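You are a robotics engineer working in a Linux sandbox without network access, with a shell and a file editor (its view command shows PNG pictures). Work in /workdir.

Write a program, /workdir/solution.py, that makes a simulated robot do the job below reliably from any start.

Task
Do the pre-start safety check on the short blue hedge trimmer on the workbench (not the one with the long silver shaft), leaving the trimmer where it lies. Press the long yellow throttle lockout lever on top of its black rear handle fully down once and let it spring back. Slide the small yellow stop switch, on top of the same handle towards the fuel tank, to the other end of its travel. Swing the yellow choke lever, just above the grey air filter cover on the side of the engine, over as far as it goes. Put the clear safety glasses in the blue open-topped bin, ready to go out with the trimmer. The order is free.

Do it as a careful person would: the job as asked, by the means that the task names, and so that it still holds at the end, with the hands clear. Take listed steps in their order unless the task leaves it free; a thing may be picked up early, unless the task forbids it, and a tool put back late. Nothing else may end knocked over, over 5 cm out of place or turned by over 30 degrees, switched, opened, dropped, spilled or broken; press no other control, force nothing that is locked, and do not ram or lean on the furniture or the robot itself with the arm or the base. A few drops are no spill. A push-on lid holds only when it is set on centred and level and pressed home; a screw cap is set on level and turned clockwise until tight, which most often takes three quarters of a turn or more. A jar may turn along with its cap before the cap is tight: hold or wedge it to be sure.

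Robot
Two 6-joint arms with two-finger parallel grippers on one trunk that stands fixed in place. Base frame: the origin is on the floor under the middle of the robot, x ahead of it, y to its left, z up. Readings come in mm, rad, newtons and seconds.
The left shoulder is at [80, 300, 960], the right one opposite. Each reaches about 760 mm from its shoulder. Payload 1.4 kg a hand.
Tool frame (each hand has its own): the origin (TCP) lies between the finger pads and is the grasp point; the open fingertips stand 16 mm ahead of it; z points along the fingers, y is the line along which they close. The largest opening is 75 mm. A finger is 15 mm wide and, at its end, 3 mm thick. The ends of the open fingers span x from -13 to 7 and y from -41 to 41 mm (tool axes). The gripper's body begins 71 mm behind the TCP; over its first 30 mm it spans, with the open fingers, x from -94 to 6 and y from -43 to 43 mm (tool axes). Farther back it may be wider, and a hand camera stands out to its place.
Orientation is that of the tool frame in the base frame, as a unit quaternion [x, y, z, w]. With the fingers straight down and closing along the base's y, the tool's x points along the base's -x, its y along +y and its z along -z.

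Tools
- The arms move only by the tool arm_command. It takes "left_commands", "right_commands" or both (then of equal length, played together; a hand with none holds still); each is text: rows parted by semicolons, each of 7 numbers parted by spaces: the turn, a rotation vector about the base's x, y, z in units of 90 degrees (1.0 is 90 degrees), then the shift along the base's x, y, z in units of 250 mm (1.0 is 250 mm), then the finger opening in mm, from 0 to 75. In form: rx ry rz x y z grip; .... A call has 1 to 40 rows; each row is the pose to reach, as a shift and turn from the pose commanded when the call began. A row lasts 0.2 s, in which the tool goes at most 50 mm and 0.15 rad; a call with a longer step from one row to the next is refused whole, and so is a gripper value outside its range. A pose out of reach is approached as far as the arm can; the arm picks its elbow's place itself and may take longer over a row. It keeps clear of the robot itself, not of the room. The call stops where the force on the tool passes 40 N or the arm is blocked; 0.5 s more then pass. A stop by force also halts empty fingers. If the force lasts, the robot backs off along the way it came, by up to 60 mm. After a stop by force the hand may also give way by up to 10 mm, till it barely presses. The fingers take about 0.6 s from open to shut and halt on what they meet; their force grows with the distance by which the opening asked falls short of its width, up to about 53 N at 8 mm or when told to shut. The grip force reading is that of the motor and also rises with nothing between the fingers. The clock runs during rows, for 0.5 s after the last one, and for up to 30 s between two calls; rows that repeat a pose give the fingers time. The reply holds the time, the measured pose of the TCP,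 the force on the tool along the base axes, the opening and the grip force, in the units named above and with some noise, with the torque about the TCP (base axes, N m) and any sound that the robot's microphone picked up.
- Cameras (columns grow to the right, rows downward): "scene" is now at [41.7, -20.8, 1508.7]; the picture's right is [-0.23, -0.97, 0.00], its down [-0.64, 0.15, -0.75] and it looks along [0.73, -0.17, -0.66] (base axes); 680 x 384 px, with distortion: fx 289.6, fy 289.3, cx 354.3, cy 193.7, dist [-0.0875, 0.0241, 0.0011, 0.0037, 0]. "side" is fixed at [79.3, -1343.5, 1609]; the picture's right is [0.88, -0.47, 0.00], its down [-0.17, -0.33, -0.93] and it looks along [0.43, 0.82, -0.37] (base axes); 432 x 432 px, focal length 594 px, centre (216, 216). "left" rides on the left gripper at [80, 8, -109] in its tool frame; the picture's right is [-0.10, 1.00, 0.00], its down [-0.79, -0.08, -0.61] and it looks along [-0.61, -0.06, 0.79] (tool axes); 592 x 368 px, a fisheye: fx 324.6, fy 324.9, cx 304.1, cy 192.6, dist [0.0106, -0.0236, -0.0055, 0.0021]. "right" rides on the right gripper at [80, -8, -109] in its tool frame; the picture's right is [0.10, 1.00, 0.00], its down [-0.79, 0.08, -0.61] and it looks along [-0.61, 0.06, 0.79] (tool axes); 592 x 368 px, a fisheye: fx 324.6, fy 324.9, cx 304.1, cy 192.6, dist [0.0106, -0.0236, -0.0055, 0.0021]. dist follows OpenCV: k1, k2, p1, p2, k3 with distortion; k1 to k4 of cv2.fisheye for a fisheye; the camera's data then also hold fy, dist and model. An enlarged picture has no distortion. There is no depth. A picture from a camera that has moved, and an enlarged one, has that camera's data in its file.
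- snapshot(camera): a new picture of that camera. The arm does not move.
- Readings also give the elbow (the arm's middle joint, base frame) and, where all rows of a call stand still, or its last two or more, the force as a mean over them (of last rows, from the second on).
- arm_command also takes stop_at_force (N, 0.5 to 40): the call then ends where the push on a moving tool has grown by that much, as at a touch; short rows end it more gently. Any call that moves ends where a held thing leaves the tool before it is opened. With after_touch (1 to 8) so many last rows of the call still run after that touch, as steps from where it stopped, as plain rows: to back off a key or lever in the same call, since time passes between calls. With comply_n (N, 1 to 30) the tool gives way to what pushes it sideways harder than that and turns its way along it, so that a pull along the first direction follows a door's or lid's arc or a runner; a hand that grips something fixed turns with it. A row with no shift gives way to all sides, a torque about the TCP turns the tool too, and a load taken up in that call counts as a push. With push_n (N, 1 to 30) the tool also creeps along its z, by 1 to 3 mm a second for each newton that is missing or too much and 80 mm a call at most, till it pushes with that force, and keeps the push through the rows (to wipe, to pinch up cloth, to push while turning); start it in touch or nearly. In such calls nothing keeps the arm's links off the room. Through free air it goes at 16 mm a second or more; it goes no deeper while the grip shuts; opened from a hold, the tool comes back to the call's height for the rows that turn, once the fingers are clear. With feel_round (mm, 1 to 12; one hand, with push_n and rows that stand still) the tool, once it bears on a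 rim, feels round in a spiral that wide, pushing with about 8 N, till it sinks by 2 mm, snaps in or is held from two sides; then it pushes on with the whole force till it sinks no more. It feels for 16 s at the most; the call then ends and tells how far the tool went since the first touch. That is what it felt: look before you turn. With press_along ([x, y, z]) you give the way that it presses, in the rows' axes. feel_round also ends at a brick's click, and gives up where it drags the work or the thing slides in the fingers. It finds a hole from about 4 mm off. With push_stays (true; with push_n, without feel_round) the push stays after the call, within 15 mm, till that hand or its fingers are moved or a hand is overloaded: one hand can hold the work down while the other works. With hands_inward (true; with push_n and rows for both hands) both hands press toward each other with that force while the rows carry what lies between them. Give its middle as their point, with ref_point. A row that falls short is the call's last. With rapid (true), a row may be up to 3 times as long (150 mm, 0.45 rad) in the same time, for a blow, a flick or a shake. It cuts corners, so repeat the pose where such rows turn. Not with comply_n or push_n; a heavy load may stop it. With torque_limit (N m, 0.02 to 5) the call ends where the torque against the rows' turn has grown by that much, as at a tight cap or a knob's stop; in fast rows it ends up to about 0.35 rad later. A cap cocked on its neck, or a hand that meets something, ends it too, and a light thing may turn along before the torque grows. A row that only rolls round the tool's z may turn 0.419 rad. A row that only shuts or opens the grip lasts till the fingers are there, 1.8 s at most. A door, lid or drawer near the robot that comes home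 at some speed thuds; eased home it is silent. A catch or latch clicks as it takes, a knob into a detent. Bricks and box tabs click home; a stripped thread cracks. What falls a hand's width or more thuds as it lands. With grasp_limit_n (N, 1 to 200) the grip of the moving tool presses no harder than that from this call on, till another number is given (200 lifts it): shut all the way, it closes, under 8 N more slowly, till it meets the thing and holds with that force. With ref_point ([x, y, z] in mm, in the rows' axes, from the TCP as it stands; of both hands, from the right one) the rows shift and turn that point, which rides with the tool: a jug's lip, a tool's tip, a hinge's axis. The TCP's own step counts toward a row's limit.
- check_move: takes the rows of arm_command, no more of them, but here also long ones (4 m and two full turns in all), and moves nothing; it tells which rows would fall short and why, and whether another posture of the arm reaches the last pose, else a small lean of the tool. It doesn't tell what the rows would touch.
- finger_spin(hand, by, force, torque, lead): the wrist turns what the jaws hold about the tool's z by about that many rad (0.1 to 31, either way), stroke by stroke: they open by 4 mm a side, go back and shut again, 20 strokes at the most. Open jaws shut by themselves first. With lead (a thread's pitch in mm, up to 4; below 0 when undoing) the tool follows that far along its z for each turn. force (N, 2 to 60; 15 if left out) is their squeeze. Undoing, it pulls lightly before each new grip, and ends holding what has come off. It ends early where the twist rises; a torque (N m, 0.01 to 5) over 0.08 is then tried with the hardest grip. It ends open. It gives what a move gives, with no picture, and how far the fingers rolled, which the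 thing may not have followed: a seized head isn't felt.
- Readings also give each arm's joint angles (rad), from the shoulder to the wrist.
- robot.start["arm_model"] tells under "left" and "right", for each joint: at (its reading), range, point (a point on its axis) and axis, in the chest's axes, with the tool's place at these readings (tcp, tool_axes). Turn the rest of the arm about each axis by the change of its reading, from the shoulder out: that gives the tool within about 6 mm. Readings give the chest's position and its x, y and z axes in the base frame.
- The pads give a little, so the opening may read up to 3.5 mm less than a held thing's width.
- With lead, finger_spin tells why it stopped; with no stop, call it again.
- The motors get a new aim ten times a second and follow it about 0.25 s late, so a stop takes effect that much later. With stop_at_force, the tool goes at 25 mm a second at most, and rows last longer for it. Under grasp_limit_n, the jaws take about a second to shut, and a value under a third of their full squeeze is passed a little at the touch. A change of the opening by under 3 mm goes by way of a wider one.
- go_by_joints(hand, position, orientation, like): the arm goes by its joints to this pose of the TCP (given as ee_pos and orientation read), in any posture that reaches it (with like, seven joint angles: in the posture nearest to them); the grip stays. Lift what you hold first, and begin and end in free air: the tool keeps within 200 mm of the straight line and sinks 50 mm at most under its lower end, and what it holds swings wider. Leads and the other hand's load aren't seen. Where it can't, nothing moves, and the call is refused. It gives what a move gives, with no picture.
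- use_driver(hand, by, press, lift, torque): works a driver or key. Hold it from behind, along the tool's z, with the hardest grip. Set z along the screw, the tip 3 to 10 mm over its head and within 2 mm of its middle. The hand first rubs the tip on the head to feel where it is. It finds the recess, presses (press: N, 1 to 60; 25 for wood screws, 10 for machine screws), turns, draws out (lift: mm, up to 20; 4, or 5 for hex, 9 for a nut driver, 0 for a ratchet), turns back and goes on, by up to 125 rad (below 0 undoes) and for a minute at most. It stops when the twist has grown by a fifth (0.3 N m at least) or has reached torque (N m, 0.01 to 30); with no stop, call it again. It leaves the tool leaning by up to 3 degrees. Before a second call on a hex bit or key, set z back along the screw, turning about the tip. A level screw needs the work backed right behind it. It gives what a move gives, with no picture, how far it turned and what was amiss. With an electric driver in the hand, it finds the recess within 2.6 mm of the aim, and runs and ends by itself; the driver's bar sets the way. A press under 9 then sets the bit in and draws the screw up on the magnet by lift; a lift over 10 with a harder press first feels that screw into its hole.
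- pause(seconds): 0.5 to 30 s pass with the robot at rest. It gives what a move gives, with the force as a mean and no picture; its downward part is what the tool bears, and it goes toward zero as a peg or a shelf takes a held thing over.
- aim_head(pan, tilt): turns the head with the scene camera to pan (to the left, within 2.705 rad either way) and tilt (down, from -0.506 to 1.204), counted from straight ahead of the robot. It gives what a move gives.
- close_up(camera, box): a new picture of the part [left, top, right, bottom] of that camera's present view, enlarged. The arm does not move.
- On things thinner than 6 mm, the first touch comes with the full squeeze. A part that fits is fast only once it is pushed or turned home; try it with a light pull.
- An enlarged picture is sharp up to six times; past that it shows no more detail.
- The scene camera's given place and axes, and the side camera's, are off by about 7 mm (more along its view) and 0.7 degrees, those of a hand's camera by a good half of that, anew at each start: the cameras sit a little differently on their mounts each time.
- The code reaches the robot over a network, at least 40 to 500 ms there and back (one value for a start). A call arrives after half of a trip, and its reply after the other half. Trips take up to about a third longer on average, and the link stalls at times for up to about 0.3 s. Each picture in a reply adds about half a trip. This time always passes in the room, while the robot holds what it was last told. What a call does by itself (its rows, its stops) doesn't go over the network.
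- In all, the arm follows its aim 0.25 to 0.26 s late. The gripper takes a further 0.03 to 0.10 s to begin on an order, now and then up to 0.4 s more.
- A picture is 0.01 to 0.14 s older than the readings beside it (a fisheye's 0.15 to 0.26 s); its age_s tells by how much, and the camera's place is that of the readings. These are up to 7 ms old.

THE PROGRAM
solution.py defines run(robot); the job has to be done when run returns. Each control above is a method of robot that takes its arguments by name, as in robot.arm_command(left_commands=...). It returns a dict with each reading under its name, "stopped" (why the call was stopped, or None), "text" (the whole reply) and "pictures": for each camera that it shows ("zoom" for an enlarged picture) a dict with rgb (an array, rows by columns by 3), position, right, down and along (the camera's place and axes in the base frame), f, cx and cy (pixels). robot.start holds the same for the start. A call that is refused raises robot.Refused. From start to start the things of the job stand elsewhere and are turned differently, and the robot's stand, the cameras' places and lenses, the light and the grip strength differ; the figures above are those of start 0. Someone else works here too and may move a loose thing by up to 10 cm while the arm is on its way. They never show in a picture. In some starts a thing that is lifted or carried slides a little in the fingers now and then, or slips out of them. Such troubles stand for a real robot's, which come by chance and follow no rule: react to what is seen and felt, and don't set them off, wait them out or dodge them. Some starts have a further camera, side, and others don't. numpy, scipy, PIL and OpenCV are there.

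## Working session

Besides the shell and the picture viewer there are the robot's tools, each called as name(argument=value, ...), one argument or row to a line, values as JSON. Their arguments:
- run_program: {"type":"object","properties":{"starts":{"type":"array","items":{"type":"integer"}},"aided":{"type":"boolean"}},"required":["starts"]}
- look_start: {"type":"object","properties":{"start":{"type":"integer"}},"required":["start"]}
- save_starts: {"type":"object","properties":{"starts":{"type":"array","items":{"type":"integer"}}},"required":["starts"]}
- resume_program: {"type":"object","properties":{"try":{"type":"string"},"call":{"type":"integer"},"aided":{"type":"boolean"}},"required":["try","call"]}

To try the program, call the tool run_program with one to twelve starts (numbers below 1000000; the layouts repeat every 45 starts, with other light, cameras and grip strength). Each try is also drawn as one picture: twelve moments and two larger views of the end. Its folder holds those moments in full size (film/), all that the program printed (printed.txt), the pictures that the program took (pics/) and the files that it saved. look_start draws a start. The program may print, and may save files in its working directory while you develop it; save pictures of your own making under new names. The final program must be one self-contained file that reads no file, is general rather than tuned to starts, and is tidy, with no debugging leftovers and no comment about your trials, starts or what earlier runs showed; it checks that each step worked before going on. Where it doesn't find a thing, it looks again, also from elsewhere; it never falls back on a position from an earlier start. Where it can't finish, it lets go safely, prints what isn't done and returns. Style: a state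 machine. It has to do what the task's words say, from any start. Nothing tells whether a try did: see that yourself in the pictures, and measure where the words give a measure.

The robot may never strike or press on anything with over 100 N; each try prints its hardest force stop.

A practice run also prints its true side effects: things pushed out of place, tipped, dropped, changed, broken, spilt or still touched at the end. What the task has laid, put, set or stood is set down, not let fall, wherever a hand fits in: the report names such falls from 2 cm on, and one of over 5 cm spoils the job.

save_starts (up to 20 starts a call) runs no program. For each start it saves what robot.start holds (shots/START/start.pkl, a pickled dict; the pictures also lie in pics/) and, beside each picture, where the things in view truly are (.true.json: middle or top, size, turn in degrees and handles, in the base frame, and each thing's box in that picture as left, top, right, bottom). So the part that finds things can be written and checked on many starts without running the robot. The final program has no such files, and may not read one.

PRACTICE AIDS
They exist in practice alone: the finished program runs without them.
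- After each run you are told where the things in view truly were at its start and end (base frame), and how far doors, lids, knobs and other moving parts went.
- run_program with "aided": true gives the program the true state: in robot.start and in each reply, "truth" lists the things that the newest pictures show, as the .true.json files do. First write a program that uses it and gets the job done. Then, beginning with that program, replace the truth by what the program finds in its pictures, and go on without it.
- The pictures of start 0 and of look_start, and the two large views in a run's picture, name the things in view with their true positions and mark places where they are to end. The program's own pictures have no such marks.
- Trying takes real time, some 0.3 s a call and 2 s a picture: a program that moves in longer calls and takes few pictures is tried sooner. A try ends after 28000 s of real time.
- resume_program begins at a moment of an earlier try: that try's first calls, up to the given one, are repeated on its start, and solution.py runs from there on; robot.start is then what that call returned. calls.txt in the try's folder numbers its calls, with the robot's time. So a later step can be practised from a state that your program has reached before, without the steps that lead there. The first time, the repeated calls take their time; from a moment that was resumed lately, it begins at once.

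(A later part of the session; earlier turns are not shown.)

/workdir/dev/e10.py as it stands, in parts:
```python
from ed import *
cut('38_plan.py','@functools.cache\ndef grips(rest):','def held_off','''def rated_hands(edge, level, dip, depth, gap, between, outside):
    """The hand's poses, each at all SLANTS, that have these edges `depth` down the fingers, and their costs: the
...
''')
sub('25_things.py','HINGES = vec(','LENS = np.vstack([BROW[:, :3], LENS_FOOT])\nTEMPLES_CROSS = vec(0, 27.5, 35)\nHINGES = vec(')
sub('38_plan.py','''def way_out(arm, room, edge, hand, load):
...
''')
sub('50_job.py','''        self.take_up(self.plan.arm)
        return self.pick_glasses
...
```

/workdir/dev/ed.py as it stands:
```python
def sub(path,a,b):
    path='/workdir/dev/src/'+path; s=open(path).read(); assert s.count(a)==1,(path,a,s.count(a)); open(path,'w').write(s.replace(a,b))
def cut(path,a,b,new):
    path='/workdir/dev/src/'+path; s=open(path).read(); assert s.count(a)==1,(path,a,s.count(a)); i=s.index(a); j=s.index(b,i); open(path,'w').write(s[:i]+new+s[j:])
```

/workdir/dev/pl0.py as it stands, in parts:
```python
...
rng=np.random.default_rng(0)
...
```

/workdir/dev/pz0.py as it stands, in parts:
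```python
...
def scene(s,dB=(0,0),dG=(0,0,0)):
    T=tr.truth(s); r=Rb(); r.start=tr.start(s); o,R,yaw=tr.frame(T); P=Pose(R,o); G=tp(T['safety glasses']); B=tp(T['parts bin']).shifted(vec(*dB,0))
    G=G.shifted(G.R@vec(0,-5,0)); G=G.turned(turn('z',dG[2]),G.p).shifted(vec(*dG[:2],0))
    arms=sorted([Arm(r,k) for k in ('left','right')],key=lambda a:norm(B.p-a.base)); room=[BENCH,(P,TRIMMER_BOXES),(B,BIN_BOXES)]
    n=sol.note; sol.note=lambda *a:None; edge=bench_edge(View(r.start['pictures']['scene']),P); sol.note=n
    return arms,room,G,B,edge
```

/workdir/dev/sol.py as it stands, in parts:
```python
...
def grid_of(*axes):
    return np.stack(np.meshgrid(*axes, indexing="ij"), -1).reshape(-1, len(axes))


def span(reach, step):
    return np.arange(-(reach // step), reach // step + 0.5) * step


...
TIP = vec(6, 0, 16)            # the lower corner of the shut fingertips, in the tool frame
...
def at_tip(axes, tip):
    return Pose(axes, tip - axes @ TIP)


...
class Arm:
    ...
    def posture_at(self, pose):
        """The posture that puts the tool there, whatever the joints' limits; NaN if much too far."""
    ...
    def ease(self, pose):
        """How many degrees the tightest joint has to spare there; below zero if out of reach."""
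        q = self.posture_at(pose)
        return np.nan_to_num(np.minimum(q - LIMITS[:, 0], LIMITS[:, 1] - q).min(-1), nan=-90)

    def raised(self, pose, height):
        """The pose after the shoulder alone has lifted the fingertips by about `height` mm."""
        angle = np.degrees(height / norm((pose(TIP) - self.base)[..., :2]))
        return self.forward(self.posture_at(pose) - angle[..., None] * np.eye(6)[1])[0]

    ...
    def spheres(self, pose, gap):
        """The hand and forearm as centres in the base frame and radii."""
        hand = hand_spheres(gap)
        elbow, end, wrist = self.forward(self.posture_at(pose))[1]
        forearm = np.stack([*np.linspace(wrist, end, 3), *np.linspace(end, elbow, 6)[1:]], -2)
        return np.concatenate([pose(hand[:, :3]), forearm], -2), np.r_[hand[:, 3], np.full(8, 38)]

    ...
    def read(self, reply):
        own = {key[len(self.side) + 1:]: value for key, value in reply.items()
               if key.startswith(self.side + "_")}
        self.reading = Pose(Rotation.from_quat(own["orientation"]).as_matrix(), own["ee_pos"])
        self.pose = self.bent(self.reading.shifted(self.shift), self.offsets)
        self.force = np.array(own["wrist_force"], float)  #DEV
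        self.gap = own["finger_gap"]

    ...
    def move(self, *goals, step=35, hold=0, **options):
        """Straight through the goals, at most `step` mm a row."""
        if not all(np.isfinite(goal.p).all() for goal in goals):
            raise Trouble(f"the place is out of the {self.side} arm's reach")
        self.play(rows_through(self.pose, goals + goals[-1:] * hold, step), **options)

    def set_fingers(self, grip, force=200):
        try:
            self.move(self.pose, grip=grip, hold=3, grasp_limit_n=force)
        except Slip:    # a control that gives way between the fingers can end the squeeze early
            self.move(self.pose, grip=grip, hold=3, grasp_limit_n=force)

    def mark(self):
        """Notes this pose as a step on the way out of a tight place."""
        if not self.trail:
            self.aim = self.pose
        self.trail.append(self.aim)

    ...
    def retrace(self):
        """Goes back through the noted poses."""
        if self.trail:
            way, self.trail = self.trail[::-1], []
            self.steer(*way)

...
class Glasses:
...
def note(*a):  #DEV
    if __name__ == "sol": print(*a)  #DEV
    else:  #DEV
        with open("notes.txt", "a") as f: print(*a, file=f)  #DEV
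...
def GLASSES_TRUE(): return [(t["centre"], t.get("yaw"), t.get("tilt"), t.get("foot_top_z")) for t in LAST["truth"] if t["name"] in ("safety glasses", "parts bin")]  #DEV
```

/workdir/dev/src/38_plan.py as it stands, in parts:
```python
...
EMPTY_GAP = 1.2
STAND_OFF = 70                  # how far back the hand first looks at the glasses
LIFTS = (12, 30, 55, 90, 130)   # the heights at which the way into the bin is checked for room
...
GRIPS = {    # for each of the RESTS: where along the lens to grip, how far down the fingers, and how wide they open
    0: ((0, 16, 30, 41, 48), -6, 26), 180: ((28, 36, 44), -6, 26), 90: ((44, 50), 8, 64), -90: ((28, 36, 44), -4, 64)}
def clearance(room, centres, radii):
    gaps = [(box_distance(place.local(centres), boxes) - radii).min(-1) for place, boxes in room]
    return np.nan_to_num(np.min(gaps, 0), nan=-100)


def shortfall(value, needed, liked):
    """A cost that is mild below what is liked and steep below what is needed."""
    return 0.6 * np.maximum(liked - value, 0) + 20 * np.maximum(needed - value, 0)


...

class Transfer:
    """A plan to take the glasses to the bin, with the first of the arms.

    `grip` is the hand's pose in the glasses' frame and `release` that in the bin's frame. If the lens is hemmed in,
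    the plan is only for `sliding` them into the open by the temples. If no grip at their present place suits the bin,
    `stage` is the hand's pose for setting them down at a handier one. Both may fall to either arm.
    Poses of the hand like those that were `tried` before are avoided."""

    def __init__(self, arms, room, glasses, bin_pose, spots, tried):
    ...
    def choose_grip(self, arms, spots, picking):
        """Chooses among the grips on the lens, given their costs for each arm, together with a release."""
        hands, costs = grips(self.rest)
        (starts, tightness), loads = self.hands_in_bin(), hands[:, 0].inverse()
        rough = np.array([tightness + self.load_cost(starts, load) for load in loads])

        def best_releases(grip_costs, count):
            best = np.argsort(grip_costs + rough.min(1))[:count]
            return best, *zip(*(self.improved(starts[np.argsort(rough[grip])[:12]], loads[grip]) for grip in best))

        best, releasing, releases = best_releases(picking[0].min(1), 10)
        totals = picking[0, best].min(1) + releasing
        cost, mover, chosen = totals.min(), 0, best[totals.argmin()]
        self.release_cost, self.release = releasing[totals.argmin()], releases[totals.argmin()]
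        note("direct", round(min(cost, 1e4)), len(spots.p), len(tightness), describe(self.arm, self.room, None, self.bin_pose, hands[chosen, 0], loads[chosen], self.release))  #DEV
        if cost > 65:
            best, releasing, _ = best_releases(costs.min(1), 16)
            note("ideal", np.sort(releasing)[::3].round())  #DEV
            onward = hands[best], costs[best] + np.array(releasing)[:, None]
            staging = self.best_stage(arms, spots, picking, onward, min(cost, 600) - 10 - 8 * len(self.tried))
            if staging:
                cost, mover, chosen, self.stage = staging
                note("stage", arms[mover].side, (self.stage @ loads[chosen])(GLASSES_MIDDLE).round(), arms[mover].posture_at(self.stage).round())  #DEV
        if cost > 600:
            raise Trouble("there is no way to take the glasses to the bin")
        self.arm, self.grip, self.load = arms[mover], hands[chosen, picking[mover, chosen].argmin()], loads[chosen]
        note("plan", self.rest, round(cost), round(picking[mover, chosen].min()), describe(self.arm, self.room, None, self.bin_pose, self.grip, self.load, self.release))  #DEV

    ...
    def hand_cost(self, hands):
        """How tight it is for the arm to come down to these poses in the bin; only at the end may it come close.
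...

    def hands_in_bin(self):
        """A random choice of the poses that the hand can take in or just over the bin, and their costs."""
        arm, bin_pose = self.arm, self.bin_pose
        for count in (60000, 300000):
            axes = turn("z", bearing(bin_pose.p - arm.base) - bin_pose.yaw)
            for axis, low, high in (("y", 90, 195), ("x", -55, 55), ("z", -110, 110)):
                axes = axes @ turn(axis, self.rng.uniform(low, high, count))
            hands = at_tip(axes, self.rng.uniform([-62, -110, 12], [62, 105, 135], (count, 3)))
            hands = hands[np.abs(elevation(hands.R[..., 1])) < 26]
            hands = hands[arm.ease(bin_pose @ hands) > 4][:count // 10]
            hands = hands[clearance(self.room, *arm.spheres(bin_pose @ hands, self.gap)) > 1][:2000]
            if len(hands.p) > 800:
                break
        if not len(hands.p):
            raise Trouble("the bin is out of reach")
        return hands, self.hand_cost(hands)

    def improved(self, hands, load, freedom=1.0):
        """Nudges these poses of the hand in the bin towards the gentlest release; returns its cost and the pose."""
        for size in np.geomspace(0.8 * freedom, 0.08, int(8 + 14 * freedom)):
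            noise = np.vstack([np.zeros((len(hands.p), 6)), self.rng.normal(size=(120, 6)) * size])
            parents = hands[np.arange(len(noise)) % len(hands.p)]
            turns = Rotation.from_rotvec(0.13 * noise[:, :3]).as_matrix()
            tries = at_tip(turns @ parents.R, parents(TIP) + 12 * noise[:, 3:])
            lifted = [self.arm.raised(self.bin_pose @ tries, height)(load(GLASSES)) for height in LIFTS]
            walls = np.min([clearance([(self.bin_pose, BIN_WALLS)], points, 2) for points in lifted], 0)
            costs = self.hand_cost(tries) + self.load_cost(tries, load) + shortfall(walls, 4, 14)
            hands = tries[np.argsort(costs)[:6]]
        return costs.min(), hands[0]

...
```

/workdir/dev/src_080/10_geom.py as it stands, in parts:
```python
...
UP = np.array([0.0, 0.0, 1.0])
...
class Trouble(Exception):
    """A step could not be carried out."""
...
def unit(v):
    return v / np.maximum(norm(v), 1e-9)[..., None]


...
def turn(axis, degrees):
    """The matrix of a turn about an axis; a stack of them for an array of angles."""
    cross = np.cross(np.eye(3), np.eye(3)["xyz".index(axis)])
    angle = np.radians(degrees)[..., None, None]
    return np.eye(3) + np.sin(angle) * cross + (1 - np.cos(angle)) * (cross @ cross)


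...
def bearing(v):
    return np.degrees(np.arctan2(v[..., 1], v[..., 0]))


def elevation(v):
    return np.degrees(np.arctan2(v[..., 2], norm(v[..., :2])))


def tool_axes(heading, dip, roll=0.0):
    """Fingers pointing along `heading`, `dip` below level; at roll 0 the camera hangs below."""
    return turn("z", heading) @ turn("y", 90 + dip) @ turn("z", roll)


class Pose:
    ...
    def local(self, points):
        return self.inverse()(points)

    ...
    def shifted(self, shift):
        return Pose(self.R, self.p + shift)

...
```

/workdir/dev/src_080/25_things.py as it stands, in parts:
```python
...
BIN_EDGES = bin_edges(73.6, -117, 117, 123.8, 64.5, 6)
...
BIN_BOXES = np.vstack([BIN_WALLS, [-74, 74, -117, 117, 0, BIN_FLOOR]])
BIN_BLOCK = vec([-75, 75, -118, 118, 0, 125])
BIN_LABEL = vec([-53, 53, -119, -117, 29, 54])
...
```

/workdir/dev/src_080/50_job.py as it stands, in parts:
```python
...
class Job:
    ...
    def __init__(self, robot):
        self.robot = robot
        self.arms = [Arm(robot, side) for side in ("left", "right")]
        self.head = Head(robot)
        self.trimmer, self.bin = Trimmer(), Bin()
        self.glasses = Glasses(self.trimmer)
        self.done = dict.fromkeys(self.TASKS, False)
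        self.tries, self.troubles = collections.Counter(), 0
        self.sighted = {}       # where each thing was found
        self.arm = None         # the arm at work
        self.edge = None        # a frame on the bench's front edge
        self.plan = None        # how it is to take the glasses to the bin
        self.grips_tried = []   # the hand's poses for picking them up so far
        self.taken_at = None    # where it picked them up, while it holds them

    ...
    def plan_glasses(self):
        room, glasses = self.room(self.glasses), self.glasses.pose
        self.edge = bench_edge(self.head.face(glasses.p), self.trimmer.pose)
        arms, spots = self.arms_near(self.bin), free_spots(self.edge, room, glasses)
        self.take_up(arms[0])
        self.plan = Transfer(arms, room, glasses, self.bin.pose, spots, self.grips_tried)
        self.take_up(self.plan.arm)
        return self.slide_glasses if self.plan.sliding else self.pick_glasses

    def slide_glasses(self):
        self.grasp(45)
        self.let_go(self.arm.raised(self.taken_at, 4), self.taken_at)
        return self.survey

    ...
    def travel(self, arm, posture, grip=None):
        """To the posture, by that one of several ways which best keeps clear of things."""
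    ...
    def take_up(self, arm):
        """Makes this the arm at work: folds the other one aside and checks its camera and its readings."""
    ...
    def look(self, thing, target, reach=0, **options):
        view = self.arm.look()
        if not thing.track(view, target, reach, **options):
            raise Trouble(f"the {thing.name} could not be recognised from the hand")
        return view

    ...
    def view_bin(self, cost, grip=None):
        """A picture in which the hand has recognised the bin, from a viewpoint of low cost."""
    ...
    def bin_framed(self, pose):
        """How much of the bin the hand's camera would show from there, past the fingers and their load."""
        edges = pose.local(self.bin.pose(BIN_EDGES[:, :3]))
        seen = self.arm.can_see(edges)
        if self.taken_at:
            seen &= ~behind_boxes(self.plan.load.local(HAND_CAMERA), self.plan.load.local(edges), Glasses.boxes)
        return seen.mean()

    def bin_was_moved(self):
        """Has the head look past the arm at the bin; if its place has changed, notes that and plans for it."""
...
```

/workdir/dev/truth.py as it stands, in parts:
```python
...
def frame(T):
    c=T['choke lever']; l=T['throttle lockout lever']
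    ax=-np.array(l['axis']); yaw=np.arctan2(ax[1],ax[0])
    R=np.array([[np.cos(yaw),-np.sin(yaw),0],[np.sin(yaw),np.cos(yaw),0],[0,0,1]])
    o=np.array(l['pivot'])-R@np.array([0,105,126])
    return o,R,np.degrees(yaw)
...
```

View /workdir/dev/v.png

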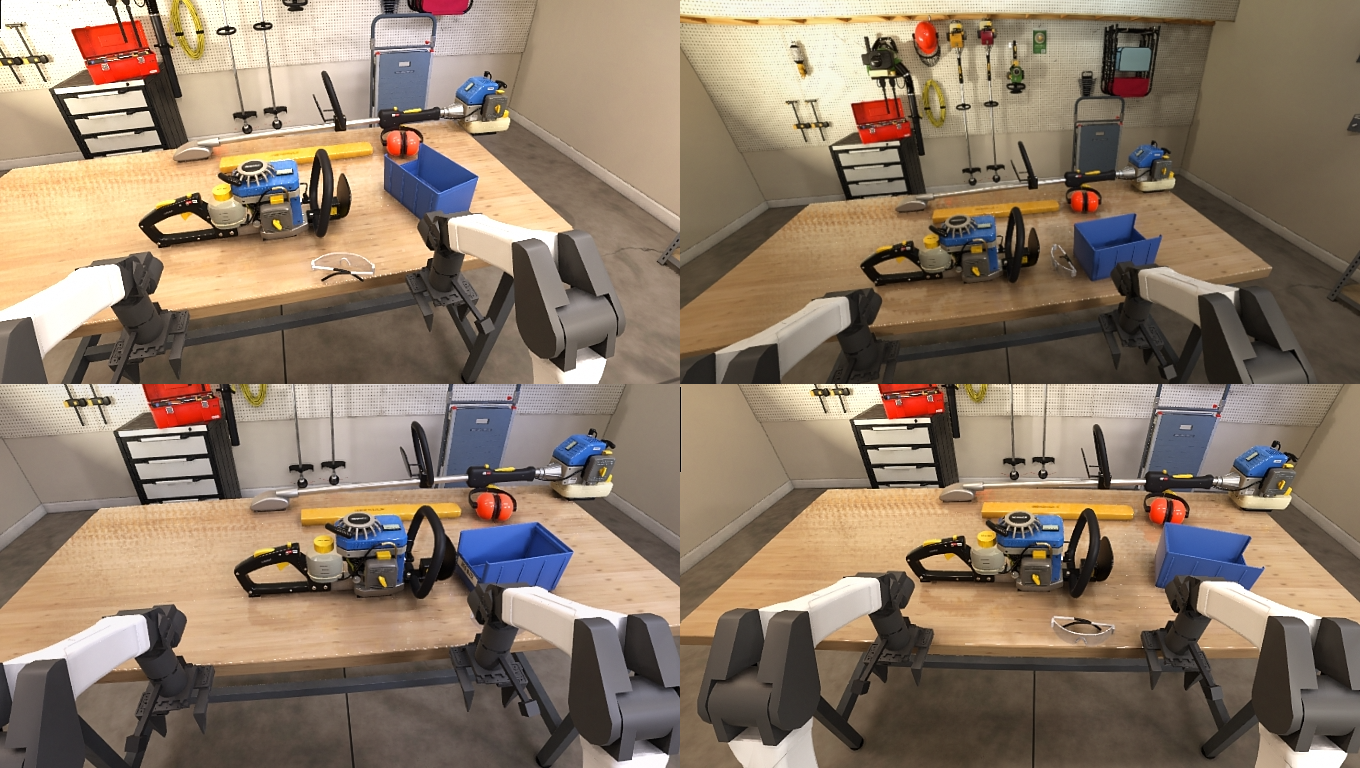

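```bash
cd /workdir/dev; cp -r src src_081; python3 - <<'E'
from ed import *
cut('38_plan.py','    def hands_in_bin(self):','    def improved(self','''    def releases_to_try(self):
        hands = hands_in_bin(self.arm, self.room, self.bin_pose, self.gap, self.rng)
        if not len(hands.p):
            raise Trouble("the bin is out of reach")
        return hands, self.hand_cost(hands)

''')
s=open('src/38_plan.py').read().replace('self.hands_in_bin()','self.releases_to_try()'); open('src/38_plan.py','w').write(s)
sub('38_plan.py','class Transfer:','''def hands_in_bin(arm, room, bin_pose, gap, rng):
    """A random choice of the poses that the hand can take in or just over the bin, in the bin's frame."""
    for count in (60000, 300000):
        axes = turn("z", bearing(bin_pose.p - arm.base) - bin_pose.yaw)
        for axis, low, high in (("y", 90, 195), ("x", -55, 55), ("z", -110, 110)):
            axes = axes @ turn(axis, rng.uniform(low, high, count))
        hands = at_tip(axes, rng.uniform([-62, -110, 12], [62, 105, 135], (count, 3)))
        hands = hands[np.abs(elevation(hands.R[..., 1])) < 26]
        hands = hands[arm.ease(bin_pose @ hands) > 4][:count // 10]
        hands = hands[clearance(room, *arm.spheres(bin_pose @ hands, gap)) > 1][:2000]
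        if len(hands.p) > 800:
            break
    return hands


def too_far(arm, room, bin_pose):
    """Whether the fingers could reach only a little way down into the bin."""
    hands = hands_in_bin(arm, room, bin_pose, GRIPS[0][2], np.random.default_rng(0))
    note("depth", len(hands.p), np.sort(hands(TIP)[:, 2])[[0, 5, 20]].round() if len(hands.p) > 20 else None)  #DEV
    return (hands(TIP)[:, 2] < 80).sum() < 8


def way_nearer(arm, others, edge, bin_pose):
    """The hand's pose astride a wall of the bin, and a shift from there that draws the bin towards the arm
    without meeting the other things or the bench's edge."""
    angles = span(45, 15)
    shifts = turn("z", bearing(arm.base - bin_pose.p) + angles) @ [BIN_DRAW, 0, 0]
    outlines = bin_pose.shifted(shifts)(BIN_EDGES[:, :3])
    costs = (0.015 * angles ** 2 + shortfall(clearance(others[1:], outlines, 0), 8, 30)
             + shortfall(edge.local(outlines)[..., 0].min(1), 0, 0))
    shift = shifts[costs.argmin()]
    top, flip, dip = grid_of(range(len(BIN_TOPS)), (0, 180), range(30, 91, 6)).T
    tops = BIN_TOPS[top.astype(int)]
    hands = bin_pose @ at_tip(tool_axes(tops[:, 3] + flip, dip), tops[:, :3] - 22 * UP)
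    way = [arm.raised(hands, height) for height in (0, 25, 50, 80)]
    gaps = [clearance([*others, (bin_pose, BIN_BOXES)], *arm.spheres(pose, WALL_GAP)) for pose in way]
    gaps.append(clearance(others, *arm.spheres(hands.shifted(shift), WALL_GAP)))
    costs = (costs.min() + shortfall(np.min(gaps, 0), 10, 20) + shortfall(arm.posture_at(hands)[:, 2], 32, 56)
             + shortfall(np.min([arm.ease(pose) for pose in (*way, hands.shifted(shift))], 0), 3, 9)
             + 0.1 * np.abs(np.cross(hands.p - bin_pose.p, unit(shift))[:, 2]))
    k = costs.argmin(); note("nearer", round(costs.min()), shift.round(), tops[k], flip[k], dip[k], arm.posture_at(hands[k]).round(), np.round(gaps)[:, k])  #DEV
    if costs.min() > 70:
        raise Trouble("the bin cannot be drawn nearer")
    return hands[costs.argmin()], shift


class Transfer:''')
sub('38_plan.py',"STAND_OFF = 70  ","BIN_DRAW, WALL_GAP = 35, 46     # how much nearer a far bin is drawn, and how wide the fingers open for its wall\nSTAND_OFF = 70  ")
sub('25_things.py',"BIN_BLOCK =","""BIN_TOPS = np.vstack([grid_of([-72, 72], span(90, 15), [124], [90]),    # places on the walls and their directions
                      grid_of(span(45, 15), [112], [124], [0]), grid_of(span(45, 15), [-115], [65], [0])])
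BIN_BLOCK =""")
sub('50_job.py',"""        self.take_up(arms[0])
        self.plan = Transfer(""","""        self.take_up(arms[0])
        if self.draws_left and too_far(self.arm, room, self.bin.pose):
            self.draws_left -= 1
            return self.draw_bin
        self.plan = Transfer(""")
sub('50_job.py',"    def slide_glasses(self):",'''    def draw_bin(self):
        """Draws the bin a little nearer by a wall, once, so that the glasses can be set down in it."""
        arm = self.arm
        self.view_bin(lambda pose: -self.bin_framed(pose), WALL_GAP)
        hand, shift = way_nearer(arm, self.room(self.bin), self.edge, self.bin.pose)
        self.travel(arm, arm.posture_at(arm.raised(hand, 80)))
        if self.bin_was_moved():
            return self.survey
        arm.mark()
        arm.move(arm.raised(hand, 40), hand, step=12)
        arm.look()  #DEV
        arm.set_fingers(0, 25)
        note("wall", arm.gap, arm.force, (arm.pose.p - hand.p).round(), GLASSES_TRUE())  #DEV
        if not EMPTY_GAP < arm.gap < 16:
            raise Trouble("the fingers missed the bin's wall")
        self.draws_left = 0
        arm.move(arm.pose.shifted(shift), step=6)
        note("drawn", arm.gap, arm.force, (arm.pose.p - hand.p).round()); arm.look()  #DEV
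        self.bin.pose = self.bin.pose.shifted(shift)
        arm.set_fingers(WALL_GAP)
        arm.trail = [arm.raised(arm.aim, height) for height in (80, 40)]
        arm.retrace()
        return self.survey

    def slide_glasses(self):''')
sub('50_job.py',"        self.plan = None        #","        self.draws_left = 2     # tries at drawing a far bin nearer\n        self.plan = None        #")
E
./build.sh; grep -n "def tool_axes" -A4 src/10_geom.py; cat > pz10.py <<'E'
from pz0 import *
for s in map(int,sys.argv[1:]) if sys.argv[1:] else range(45):
  for d in (0,15):
    arms,room,G,B,edge=scene(s); u=unit((B.p-arms[0].base)*[1,1,0]); arms,room,G,B,edge=scene(s,d*u[:2]); print(s,d,end=' ')
    if too_far(arms[0],room,B):
        try: way_nearer(arms[0],room[:2]+[(G,Glasses.boxes)],edge,B)
        except Trouble as e: print(e)
E
python3 pz10.py 23 31 36 24 28 44 0 10 30 43 32 6 18 15
```

```text
72:def tool_axes(heading, dip, roll=0.0):
73-    """Fingers pointing along `heading`, `dip` below level; at roll 0 the camera hangs below."""
74-    return turn("z", heading) @ turn("y", 90 + dip) @ turn("z", roll)
75-
76-
23 0 depth 788 [ 98. 102. 107.]Traceback (most recent call last):
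  File "/workdir/dev/pz10.py", line 6, in <module>
    try: way_nearer(arms[0],room[:2]+[(G,Glasses.boxes)],edge,B)
         ~~~~~~~~~~^^^^^^^^^^^^^^^^^^^^^^^^^^^^^^^^^^^^^^^^^^^^^
  File "/workdir/dev/sol.py", line 1335, in way_nearer
    k = costs.argmin(); note("nearer", round(costs.min()), shift.round(), tops[k], flip[k], dip[k], arm.posture_at(hands[k]).round(), np.round(gaps)[:, k])  #DEV
                                       ~~~~~^^^^^^^^^^^^^
ValueError: cannot convert float NaN to integer
```

```bash
cd /workdir/dev; python3 - <<'E'
from ed import *
sub('38_plan.py',"""    costs = (costs.min() + shortfall(np.min(gaps, 0), 10, 20) + shortfall(arm.posture_at(hands)[:, 2], 32, 56)
             + shortfall(np.min([arm.ease(pose) for pose in (*way, hands.shifted(shift))], 0), 3, 9)
""","""    ease = np.min([arm.ease(pose) for pose in (*way, hands.shifted(shift))], 0)
    costs = (costs.min() + shortfall(np.min(gaps, 0), 10, 20) + shortfall(ease, 6, 25)
""")
E
./build.sh; python3 pz10.py 23 31 36 24 28 44 0 10 30 43 32 6 18 15
```

```text
23 0 depth 788 [ 98. 102. 107.]
nearer 14 [-35.   5.   0.] [ 72.  45. 124.  90.] 180 30 [ -9.  51.  37.  35. -24. -15.] [14. 21. 36. 61. 76.]
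23 15 depth 586 [102. 107. 111.]
nearer 50 [-35.   5.   0.] [ 72.  60. 124.  90.] 180 30 [-10.  52.  35.  37. -25. -16.] [ 8. 21. 36. 61. 76.]
31 0 depth 1016 [ 68.  96. 101.]
nearer 459 [-34.   9.   0.] [  45. -115.   65.    0.] 180 36 [ -9.  41.  64.  22. -13. -10.] [-11. -11.  -6.   7.  14.]
the bin cannot be drawn nearer
31 15 depth 731 [ 85. 102. 107.]
nearer 460 [-34.   9.   0.] [  45. -115.   65.    0.] 180 36 [ -9.  46.  56.  26. -13. -10.] [-12. -11.  -6.   7.   0.]
the bin cannot be drawn nearer
36 0 depth 1806 [37. 52. 64.]
36 15 depth 1396 [37. 58. 69.]
24 0 depth 1498 [ 91.  96. 100.]
nearer 103 [-34.   8.   0.] [-15. 112. 124.   0.] 0 30 [-2. 57. 26. 38. 12.  7.] [10. 19. 35. 61. 76.]
the bin cannot be drawn nearer
24 15 depth 1150 [ 99. 102. 107.]
nearer 266 [-34.   8.   0.] [-30. 112. 124.   0.] 0 30 [-2. 57. 26. 38. 12.  7.] [ 2. 19. 35. 61. 76.]
the bin cannot be drawn nearer
28 0 depth 1476 [81. 93. 99.]
nearer 14 [-35.   4.   0.] [  0. 112. 124.   0.] 180 30 [-15.  45.  48.  27.   7.   4.] [15. 20. 36. 61. 76.]
28 15 depth 1147 [ 87.  99. 103.]
nearer 18 [-35.   4.   0.] [ 15. 112. 124.   0.] 180 30 [-15.  45.  48.  27.   7.   4.] [10. 20. 36. 61. 76.]
44 0 depth 1705 [81. 84. 93.]
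nearer 16 [-35.   5.   0.] [  0. 112. 124.   0.] 0 30 [ 1. 43. 52. 25. -4. -2.] [15. 20. 35. 61. 61.]
44 15 depth 1310 [ 83.  92. 100.]
nearer 18 [-35.   5.   0.] [-15. 112. 124.   0.] 0 30 [ 1. 43. 52. 25. -5. -3.] [10. 20. 35. 61. 62.]
0 0 depth 1004 [19. 26. 43.]
0 15 depth 854 [19. 31. 47.]
10 0 depth 1044 [16. 22. 41.]
10 15 depth 881 [16. 31. 45.]
30 0 depth 2000 [33. 44. 63.]
30 15 depth 2000 [38. 47. 69.]
43 0 depth 965 [23. 38. 53.]
43 15 depth 810 [29. 45. 61.]
32 0 depth 2000 [16. 44. 65.]
32 15 depth 2000 [39. 53. 69.]
6 0 depth 2000 [31. 47. 61.]
6 15 depth 2000 [42. 53. 65.]
18 0 depth 977 [17. 29. 53.]
18 15 depth 948 [22. 41. 62.]
15 0 depth 809 [25. 50. 68.]
15 15 depth 2000 [18. 47. 63.]
```

```bash
cd /workdir/dev; python3 - <<'E'
from ed import *
sub('38_plan.py',"range(30, 91, 6)).T\n    tops","range(18, 91, 6)).T\n    tops")
sub('38_plan.py',"tops[:, :3] - 22 * UP","tops[:, :3] - 19 * UP")
sub('38_plan.py',"shortfall(np.min(gaps, 0), 10, 20) + shortfall(ease, 6, 25)","shortfall(np.min(gaps, 0), 7, 20) + shortfall(ease, 4, 25)")
E
./build.sh; python3 pz10.py 23 31 24 28 44
```

```text
23 0 depth 788 [ 98. 102. 107.]
nearer 8 [-35.   5.   0.] [ 72.  30. 124.  90.] 180 24 [ -9.  47.  47.  22. -26. -12.] [17. 22. 38. 48. 63.]
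23 15 depth 586 [102. 107. 111.]
nearer 12 [-35.   5.   0.] [ 72.  30. 124.  90.] 180 18 [-10.  47.  53.  10. -27. -10.] [ 8. 22. 35. 39. 48.]
31 0 depth 1016 [ 68.  96. 101.]
nearer 356 [-34.   9.   0.] [  45. -115.   65.    0.] 180 36 [ -9.  41.  63.  23. -13. -10.] [-8. -9. -6.  9. 15.]
the bin cannot be drawn nearer
31 15 depth 731 [ 85. 102. 107.]
nearer 353 [-34.   9.   0.] [  45. -115.   65.    0.] 180 36 [ -9.  46.  55.  26. -13. -10.] [-9. -9. -6. 10.  2.]
the bin cannot be drawn nearer
24 0 depth 1498 [ 91.  96. 100.]
nearer 19 [-34.   8.   0.] [ 15. 112. 124.   0.] 0 18 [-2. 51. 48. 10. 13.  4.] [ 8. 20. 33. 38. 48.]
24 15 depth 1150 [ 99. 102. 107.]
nearer 27 [-34.   8.   0.] [ 15. 112. 124.   0.] 0 18 [-2. 57. 35. 16. 12.  4.] [ 8. 20. 33. 38. 48.]
28 0 depth 1476 [81. 93. 99.]
nearer 13 [-35.   4.   0.] [-15. 112. 124.   0.] 180 24 [-15.  43.  55.  16.   7.   3.] [17. 21. 37. 46. 63.]
28 15 depth 1147 [ 87.  99. 103.]
nearer 15 [-35.   4.   0.] [-15. 112. 124.   0.] 180 24 [-15.  49.  45.  20.   7.   3.] [17. 21. 37. 46. 63.]
44 0 depth 1705 [81. 84. 93.]
nearer 15 [-35.   5.   0.] [  0. 112. 124.   0.] 0 30 [ 1. 43. 51. 26. -4. -2.] [17. 21. 38. 64. 64.]
44 15 depth 1310 [ 83.  92. 100.]
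nearer 13 [-35.   5.   0.] [ 15. 112. 124.   0.] 0 24 [ 1. 46. 50. 18. -5. -2.] [17. 21. 37. 46. 63.]
```

```bash
cd /workdir/dev; python3 - <<'E'
from ed import *
sub('38_plan.py',"""    if costs.min() > 70:
        raise Trouble("the bin cannot be drawn nearer")
    return hands[costs.argmin()], shift
""","""    return (hands[costs.argmin()], shift) if costs.min() < 70 else None
""")
sub('38_plan.py',"without meeting the other things or the bench's edge.","without meeting the other things or the bench's edge; None if there is no such way.")
cut('50_job.py',"    def draw_bin(self):","    def slide_glasses",'''    def draw_bin(self):
        """Draws the bin a little nearer by a wall, just once, so that the glasses can be set down in it."""
        arm = self.arm
        self.view_bin(lambda pose: -self.bin_framed(pose), WALL_GAP)
        way = way_nearer(arm, self.room(self.bin), self.edge, self.bin.pose)
        if not way:
            self.draws_left = 0
            return self.survey
        hand, shift = way
        self.travel(arm, arm.posture_at(arm.raised(hand, 80)))
        if self.bin_was_moved():
            return self.survey
        arm.mark()
        arm.move(arm.raised(hand, 40), hand, step=12)
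        arm.look()  #DEV
        arm.set_fingers(0, 25)
        note("wall", arm.gap, arm.force, (arm.pose.p - hand.p).round(), GLASSES_TRUE())  #DEV
        if not EMPTY_GAP < arm.gap < 16:
            raise Trouble("the fingers missed the bin's wall")
        self.draws_left = 0
        arm.move(arm.pose.shifted(shift), step=6)
        note("drawn", arm.gap, arm.force, (arm.pose.p - hand.p).round()); arm.look()  #DEV
        self.bin.pose = self.bin.pose.shifted(shift)
        arm.set_fingers(WALL_GAP)
        arm.trail = [arm.raised(arm.aim, height) for height in (80, 40)]
        arm.retrace()
        return self.survey

''')
E
./build.sh
```

```text
(no output)
```

run_program(
  starts=[788,764,744,748],
)

```text
start 788: the program ran to its end; ended at 317 s after 170 calls; force stops 0; side effects: none; picture: runs/082_start788/film.png
truly, at the start (base frame, mm): short hedge trimmer throttle lockout lever middle [740.0, 298.0, 1046.0], turned to -0.0 degrees (shut 0.0, open 9.0); short hedge trimmer stop switch middle [740.0, 239.0, 1065.0], slid to -0.0 (shut 0.0, open 11.0); short hedge trimmer choke lever middle [678.0, 27.0, 1065.0], turned to 0.0 degrees (shut 0.0, open 45.0); safety glasses middle [552.0, -105.0, 941.0], turned 73.0 degrees; parts bin middle [773.0, -396.0, 982.0], turned 109.0 degrees; safety glasses left temple middle [522.0, -100.0, 947.0], turned to -0.0 degrees (shut 0.0, open 88.0); safety glasses right temple middle [531.0, -94.0, 947.0], turned to 0.0 degrees (shut 0.0, open 88.0); short hedge trimmer throttle trigger middle [740.0, 260.0, 1012.0], turned to -0.0 degrees (shut 0.0, open 22.0); short hedge trimmer primer bulb middle [682.0, 86.0, 995.0], slid to -0.0 (shut 0.0, open 6.0); short hedge trimmer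 filter cover knob middle [636.0, 33.0, 1023.0], turned to 0.0 degrees (shut 0.0, open 90.0); short hedge trimmer air filter cover middle [651.0, 33.0, 1024.0], turned to 0.0 degrees (shut 0.0, open 100.0); short hedge trimmer fuel cap middle [740.0, 158.0, 1062.0], turned -90.0 degrees; short hedge trimmer starter handle middle [695.0, 123.0, 1123.0], slid to -0.0 (shut 0.0, open 450.0); short hedge trimmer spark plug boot middle [705.0, -42.0, 1036.0], turned to -0.0 degrees (shut 0.0, open 38.0); short hedge trimmer middle [742.0, 114.0, 1024.0], turned -90.0 degrees
truly, at the end (base frame, mm): short hedge trimmer throttle lockout lever middle [740.0, 298.0, 1046.0], turned to -0.0 degrees (shut 0.0, open 9.0); short hedge trimmer stop switch middle [740.0, 228.0, 1067.0], slid to 11.0 (shut 0.0, open 11.0); short hedge trimmer choke lever middle [670.0, 34.0, 1065.0], turned to 45.0 degrees (shut 0.0, open 45.0); safety glasses middle [796.0, -382.0, 953.0], turned 171.0 degrees; parts bin middle [743.0, -395.0, 982.0], turned 110.0 degrees
truly, parts that move: short hedge trimmer throttle lockout lever turns from 0 (shut) to 9 (open) degrees: -0 at the start, -0 to 8.8 on the way, -0 at the end; short hedge trimmer stop switch slides from 0 (shut) to 11 (open) mm: -0 at the start, -0 to 11 on the way, 11 at the end; short hedge trimmer choke lever turns from 0 (shut) to 45 (open) degrees: 0 at the start, 0 to 45 on the way, 45 at the end; safety glasses left temple turns from 0 (shut) to 88 (open) degrees: -0 at the start, -0 to 1.6 on the way, 0.5 at the end; safety glasses right temple turns from 0 (shut) to 88 (open) degrees: 0 at the start, 0 to 1.3 on the way, -0 at the end; short hedge trimmer throttle trigger turns from 0 (shut) to 22 (open) degrees: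 -0 at the start, -0 to -0 on the way, -0 at the end; short hedge trimmer primer bulb slides from 0 (shut) to 6 (open) mm: -0 at the start, -0 to -0 on the way, -0 at the end; short hedge trimmer filter cover knob turns from 0 (shut) to 90 (open) degrees: 0 at the start, 0 to 0 on the way, 0 at the end
The whole job is done.

start 764: the program ran to its end; ended at 319 s after 176 calls; force stops 0; side effects: none; picture: runs/082_start764/film.png
truly, at the start (base frame, mm): short hedge trimmer throttle lockout lever middle [733.0, 320.0, 1046.0], turned to -0.0 degrees (shut 0.0, open 9.0); short hedge trimmer choke lever middle [671.0, 49.0, 1065.0], turned to 0.0 degrees (shut 0.0, open 45.0); safety glasses middle [711.0, -202.0, 941.0], turned -169.0 degrees; parts bin middle [716.0, -388.0, 982.0], turned 6.0 degrees; safety glasses right temple middle [712.0, -226.0, 947.0], turned to -0.0 degrees (shut 0.0, open 88.0); safety glasses left temple middle [722.0, -231.0, 947.0], turned to -0.0 degrees (shut 0.0, open 88.0); short hedge trimmer primer bulb middle [675.0, 108.0, 995.0], slid to -0.0 (shut 0.0, open 6.0); short hedge trimmer throttle trigger middle [733.0, 282.0, 1012.0], turned to -0.0 degrees (shut 0.0, open 22.0); short hedge trimmer filter cover knob middle [629.0, 55.0, 1023.0], turned to 0.0 degrees (shut 0.0, open 90.0); short hedge trimmer air filter cover middle [644.0, 55.0, 1024.0], turned to 0.0 degrees (shut 0.0, open 100.0); short hedge trimmer fuel cap middle [733.0, 180.0, 1062.0], turned -90.0 degrees; short hedge trimmer starter handle middle [688.0, 145.0, 1123.0], slid to -0.0 (shut 0.0, open 450.0); short hedge trimmer middle [735.0, 136.0, 1024.0], turned -90.0 degrees; short hedge trimmer spark plug boot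 middle [698.0, -20.0, 1036.0], turned to -0.0 degrees (shut 0.0, open 38.0)
truly, at the end (base frame, mm): short hedge trimmer throttle lockout lever middle [733.0, 320.0, 1046.0], turned to -0.0 degrees (shut 0.0, open 9.0); short hedge trimmer stop switch middle [733.0, 250.0, 1067.0], slid to 11.0 (shut 0.0, open 11.0); short hedge trimmer choke lever middle [663.0, 56.0, 1065.0], turned to 45.0 degrees (shut 0.0, open 45.0); safety glasses middle [701.0, -376.0, 944.0], turned -63.0 degrees; parts bin middle [686.0, -398.0, 982.0], turned 7.0 degrees
truly, parts that move: short hedge trimmer throttle lockout lever turns from 0 (shut) to 9 (open) degrees: -0 at the start, -0 to 9 on the way, -0 at the end; short hedge trimmer choke lever turns from 0 (shut) to 45 (open) degrees: 0 at the start, 0 to 45 on the way, 45 at the end; safety glasses right temple turns from 0 (shut) to 88 (open) degrees: -0 at the start, -0 to 1.6 on the way, -0 at the end; safety glasses left temple turns from 0 (shut) to 88 (open) degrees: -0 at the start, -0 to 1.1 on the way, -0 at the end; short hedge trimmer primer bulb slides from 0 (shut) to 6 (open) mm: -0 at the start, -0 to -0 on the way, -0 at the end; short hedge trimmer throttle trigger turns from 0 (shut) to 22 (open) degrees: -0 at the start, -0 to -0 on the way, -0 at the end; short hedge trimmer filter cover knob turns from 0 (shut) to 90 (open) degrees: 0 at the start, 0 to 0 on the way, 0 at the end; short hedge trimmer air filter cover turns from 0 (shut) to 100 (open) degrees: 0 at the start, 0 to 0.3 on the way, 0.3 at the end
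The whole job is done.

start 744: the program ran to its end; ended at 226 s after 149 calls; force stops 0; side effects: none; picture: runs/082_start744/film.png
truly, at the start (base frame, mm): short hedge trimmer throttle lockout lever middle [690.0, 263.0, 1046.0], turned to -0.0 degrees (shut 0.0, open 9.0); short hedge trimmer stop switch middle [690.0, 204.0, 1065.0], slid to -0.0 (shut 0.0, open 11.0); short hedge trimmer choke lever middle [628.0, -8.0, 1065.0], turned to 0.0 degrees (shut 0.0, open 45.0); safety glasses middle [494.0, -108.0, 941.0], turned -97.0 degrees; parts bin middle [714.0, -461.0, 982.0], turned -15.0 degrees; safety glasses right temple middle [517.0, -115.0, 947.0], turned to -0.0 degrees (shut 0.0, open 88.0); safety glasses left temple middle [525.0, -107.0, 947.0], turned to -0.0 degrees (shut 0.0, open 88.0); short hedge trimmer throttle trigger middle [690.0, 225.0, 1012.0], turned to -0.0 degrees (shut 0.0, open 22.0); short hedge trimmer primer bulb middle [632.0, 51.0, 995.0], slid to -0.0 (shut 0.0, open 6.0); short hedge trimmer spark plug boot middle [655.0, -77.0, 1036.0], turned to -0.0 degrees (shut 0.0, open 38.0); short hedge trimmer filter cover knob middle [586.0, -2.0, 1023.0], turned to 0.0 degrees (shut 0.0, open 90.0); short hedge trimmer air filter cover middle [601.0, -2.0, 1024.0], turned to 0.0 degrees (shut 0.0, open 100.0); short hedge trimmer fuel cap middle [690.0, 123.0, 1062.0], turned -90.0 degrees; short hedge trimmer starter handle middle [645.0, 88.0, 1123.0], slid to -0.0 (shut 0.0, open 450.0); short hedge trimmer middle [692.0, 79.0, 1024.0], turned -90.0 degrees
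truly, at the end (base frame, mm): short hedge trimmer throttle lockout lever middle [690.0, 263.0, 1046.0], turned to -0.0 degrees (shut 0.0, open 9.0); short hedge trimmer stop switch middle [690.0, 193.0, 1067.0], slid to 11.0 (shut 0.0, open 11.0); short hedge trimmer choke lever middle [620.0, -1.0, 1065.0], turned to 45.0 degrees (shut 0.0, open 45.0); safety glasses middle [688.0, -472.0, 944.0], turned -58.0 degrees; parts bin middle [679.0, -466.0, 982.0], turned -14.0 degrees
truly, parts that move: short hedge trimmer throttle lockout lever turns from 0 (shut) to 9 (open) degrees: -0 at the start, -0 to 9 on the way, -0 at the end; short hedge trimmer stop switch slides from 0 (shut) to 11 (open) mm: -0 at the start, -0 to 11 on the way, 11 at the end; short hedge trimmer choke lever turns from 0 (shut) to 45 (open) degrees: 0 at the start, 0 to 45 on the way, 45 at the end; safety glasses right temple turns from 0 (shut) to 88 (open) degrees: -0 at the start, -0 to 0.7 on the way, -0 at the end; safety glasses left temple turns from 0 (shut) to 88 (open) degrees: -0 at the start, -0 to 0.2 on the way, -0 at the end; short hedge trimmer throttle trigger turns from 0 (shut) to 22 (open) degrees: -0 at the start, -0 to -0 on the way, -0 at the end; short hedge trimmer primer bulb slides from 0 (shut) to 6 (open) mm: -0 at the start, -0 to -0 on the way, -0 at the end; short hedge trimmer spark plug boot turns from 0 (shut) to 38 (open) degrees: -0 at the start, -0 to -0 on the way, -0 at the end
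The whole job is done.

start 748: the program ran to its end; ended at 215 s after 141 calls; force stops 0; side effects: none; picture: runs/082_start748/film.png
truly, at the start (base frame, mm): short hedge trimmer throttle lockout lever middle [740.0, 337.0, 1046.0], turned to -0.0 degrees (shut 0.0, open 9.0); short hedge trimmer stop switch middle [740.0, 278.0, 1065.0], slid to -0.0 (shut 0.0, open 11.0); short hedge trimmer choke lever middle [678.0, 66.0, 1065.0], turned to 0.0 degrees (shut 0.0, open 45.0); safety glasses middle [566.0, -120.0, 941.0], turned -116.0 degrees; parts bin middle [727.0, -383.0, 982.0], turned 157.0 degrees; safety glasses right temple middle [586.0, -135.0, 947.0], turned to -0.0 degrees (shut 0.0, open 88.0); safety glasses left temple middle [596.0, -130.0, 947.0], turned to -0.0 degrees (shut 0.0, open 88.0); short hedge trimmer primer bulb middle [682.0, 125.0, 995.0], slid to -0.0 (shut 0.0, open 6.0); short hedge trimmer filter cover knob middle [636.0, 72.0, 1023.0], turned to 0.0 degrees (shut 0.0, open 90.0); short hedge trimmer throttle trigger middle [740.0, 299.0, 1012.0], turned to -0.0 degrees (shut 0.0, open 22.0); short hedge trimmer air filter cover middle [651.0, 72.0, 1024.0], turned to 0.0 degrees (shut 0.0, open 100.0); short hedge trimmer fuel cap middle [740.0, 197.0, 1062.0], turned -90.0 degrees; short hedge trimmer starter handle middle [695.0, 162.0, 1123.0], slid to -0.0 (shut 0.0, open 450.0); short hedge trimmer middle [742.0, 153.0, 1024.0], turned -90.0 degrees
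truly, at the end (base frame, mm): short hedge trimmer throttle lockout lever middle [740.0, 337.0, 1046.0], turned to -0.0 degrees (shut 0.0, open 9.0); short hedge trimmer stop switch middle [740.0, 267.0, 1067.0], slid to 11.0 (shut 0.0, open 11.0); short hedge trimmer choke lever middle [670.0, 73.0, 1065.0], turned to 45.0 degrees (shut 0.0, open 45.0); safety glasses middle [702.0, -407.0, 944.0], turned -76.0 degrees; parts bin middle [695.0, -378.0, 982.0], turned 157.0 degrees
truly, parts that move: short hedge trimmer throttle lockout lever turns from 0 (shut) to 9 (open) degrees: -0 at the start, -0 to 9 on the way, -0 at the end; short hedge trimmer stop switch slides from 0 (shut) to 11 (open) mm: -0 at the start, -0 to 11 on the way, 11 at the end; short hedge trimmer choke lever turns from 0 (shut) to 45 (open) degrees: 0 at the start, 0 to 45 on the way, 45 at the end; safety glasses right temple turns from 0 (shut) to 88 (open) degrees: -0 at the start, -0 to 0.5 on the way, -0 at the end; safety glasses left temple turns from 0 (shut) to 88 (open) degrees: -0 at the start, -0 to -0 on the way, -0 at the end; short hedge trimmer primer bulb slides from 0 (shut) to 6 (open) mm: -0 at the start, -0 to -0 on the way, -0 at the end; short hedge trimmer filter cover knob turns from 0 (shut) to 90 (open) degrees: 0 at the start, 0 to 0 on the way, 0 at the end; short hedge trimmer throttle trigger turns from 0 (shut) to 22 (open) degrees: -0 at the start, -0 to -0 on the way, -0 at the end
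The whole job is done.
```

```bash
cd /workdir/runs; for s in 082_start788 082_start764 082_start744 082_start748; do echo "== $s"; sed '/TASK lever/q' $s/notes.txt | grep -h "^depth\|^nearer\|^wall\|^drawn\|^direct\|^ideal\|^staged\|^release\|TROUBLE\|!!\|~~"  | cut -c1-140 | head -24; grep "^replan" $s/notes.txt | tail -1 | cut -c1-140; done; ls 082_start788/pics | head -40 | tr '\n' ' '
```

```text
== 082_start788
depth 633 [100. 106. 111.]
nearer 12 [-35.   5.   0.] [ 72.  30. 124.  90.] 180 18 [-11.  47.  53.  12. -28.  -6.] [ 8. 22. 35. 40. 49.]
wall 2.8 [-8.4  1.3 -0.8] [0. 0. 3.] []
drawn 2.8 [ 7.2 -0.5  0.5] [-32.   6.   2.]
direct 157 1507 998 x=38 dip=64 fwd=28 lean=0 back=0 q=None -> fall=30 low=8 tilt=37 roll=-20 clear=1 q=[-10, 60, 30, 28, 3, -17]
ideal [ 37.  42.  49.  76. 104. 122.]
staged 68 [ 570. -426.  944.] -62 [64. 64. 64.] 8.0 [0 0]
release [ -1.9   3.5 -11.5] 3.6 [-10.8   2.5  -0.3]
direct 65 2504 950 x=-44 dip=85 fwd=28 lean=0 back=-0 q=None -> fall=26 low=-12 tilt=72 roll=24 clear=2 q=[-7, 61, 30, 25, 10, 35]
ideal [ 39.  50.  62.  77.  87. 106.]
release [ -0.7   2.7 -17.4] 3.2 [-10.4   0.8  -0.4]
replan 41 x=-46 dip=84 fwd=28 lean=0 back=0 q=None -> fall=26 low=-12 tilt=75 roll=20 clear=2 q=[-7, 56, 38, 20, 10, 30]
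== 082_start764
depth 1461 [79. 88. 98.]
nearer 13 [-35.   5.   0.] [ 15. 112. 124.   0.] 0 24 [ 1. 47. 50. 21. -4. -4.] [17. 21. 37. 46. 63.]
wall 3.0 [-4.1  0.9  0.2] [1. 2. 4.] []
drawn 3.0 [10.3 -0.9  3.2] [-33.   3.   4.]
direct 190 282 2000 x=38 dip=44 fwd=-8 lean=0 back=-0 q=None -> fall=44 low=43 tilt=4 roll=-2 clear=1 q=[-2, 56, 29, 48, 9, 4]
ideal [25. 27. 28. 30. 31. 33.]
staged 116 [ 621. -197.  945.] -139 [ 61. 101.  69.] 78.0 [-10   0]
release [-1.   1.7 -2.8] 4.5 [-4.  -0.5  0.2]
direct 61 274 2000 x=45 dip=90 fwd=30 lean=0 back=-0 q=None -> fall=16 low=-12 tilt=57 roll=-10 clear=4 q=[-6, 54, 38, 34, 4, -12]
release [ -4.    2.3 -19.8] 4.5 [ 5.1 -0.3  6.3]
replan 28 x=44 dip=85 fwd=27 lean=0 back=0 q=None -> fall=17 low=-12 tilt=64 roll=-11 clear=3 q=[-5, 54, 38, 35, 9, -10]
== 082_start744
depth 1765 [77. 90. 94.]
nearer 19 [-34.   8.   0.] [ 15. 112. 124.   0.] 0 18 [-1. 48. 51.  7. 15.  5.] [ 8. 20. 33. 38. 49.]
wall 3.1 [-7.   0.4  0.2] [ 4. -1. -1.] []
drawn 3.1 [ 9.  -0.7  2. ] [-31.   6.   0.]
direct 35 1686 2000 x=45 dip=85 fwd=32 lean=0 back=0 q=None -> fall=15 low=-12 tilt=50 roll=-10 clear=3 q=[-15, 53, 39, 30, 14, -3]
release [ -1.3   2.8 -19.3] 4.1 [-17.1   2.8  -2.7]
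replan 26 x=44 dip=82 fwd=32 lean=0 back=-0 q=None -> fall=16 low=-12 tilt=50 roll=-15 clear=3 q=[-11, 54, 37, 29, 22, -4]
== 082_start748
depth 1930 [75. 81. 92.]
nearer 12 [-35.   5.   0.] [  0. 112. 124.   0.] 180 30 [-16.  42.  52.  23.   6.   5.] [17. 21. 38. 64. 81.]
wall 2.4 [-8.6  2.8  0. ] [ 3. -1.  1.] []
drawn 2.4 [10.7 -3.7  3.7] [-30.   6.   1.]
direct 35 1116 2000 x=45 dip=90 fwd=30 lean=0 back=-0 q=None -> fall=15 low=-12 tilt=52 roll=-10 clear=3 q=[-10, 52, 38, 36, 12, -1]
release [ -4.7   2.3 -20.3] 4.4 [-11.8   0.9   2.6]
  !! None ['right hand out of reach, approached as far as the arm can: row 1 (row 1: the arm is stretched; short by 0.0 mm and 0.087 rad)']
replan 24 x=42 dip=90 fwd=27 lean=0 back=-0 q=None -> fall=15 low=-12 tilt=54 roll=-9 clear=1 q=[-8, 52, 39, 34, 22, 7]
000_left.json 000_left.png 000_right.json 000_right.png 000_scene.json 000_scene.png 000_side.json 000_side.png 010_scene.json 010_scene.png 011_zoom.json 011_zoom.png 012_zoom.json 012_zoom.png 013_zoom.json 013_zoom.png 014_zoom.json 014_zoom.png 017_scene.json 017_scene.png 019_zoom.json 019_zoom.png 022_right.json 022_right.png 025_right.json 025_right.png 026_zoom.json 026_zoom.png 028_zoom.json 028_zoom.png 031_right.json 031_right.png 034_right.json 034_right.png 041_scene.json 041_scene.png 042_zoom.json 042_zoom.png 043_zoom.json 043_zoom.png 
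```

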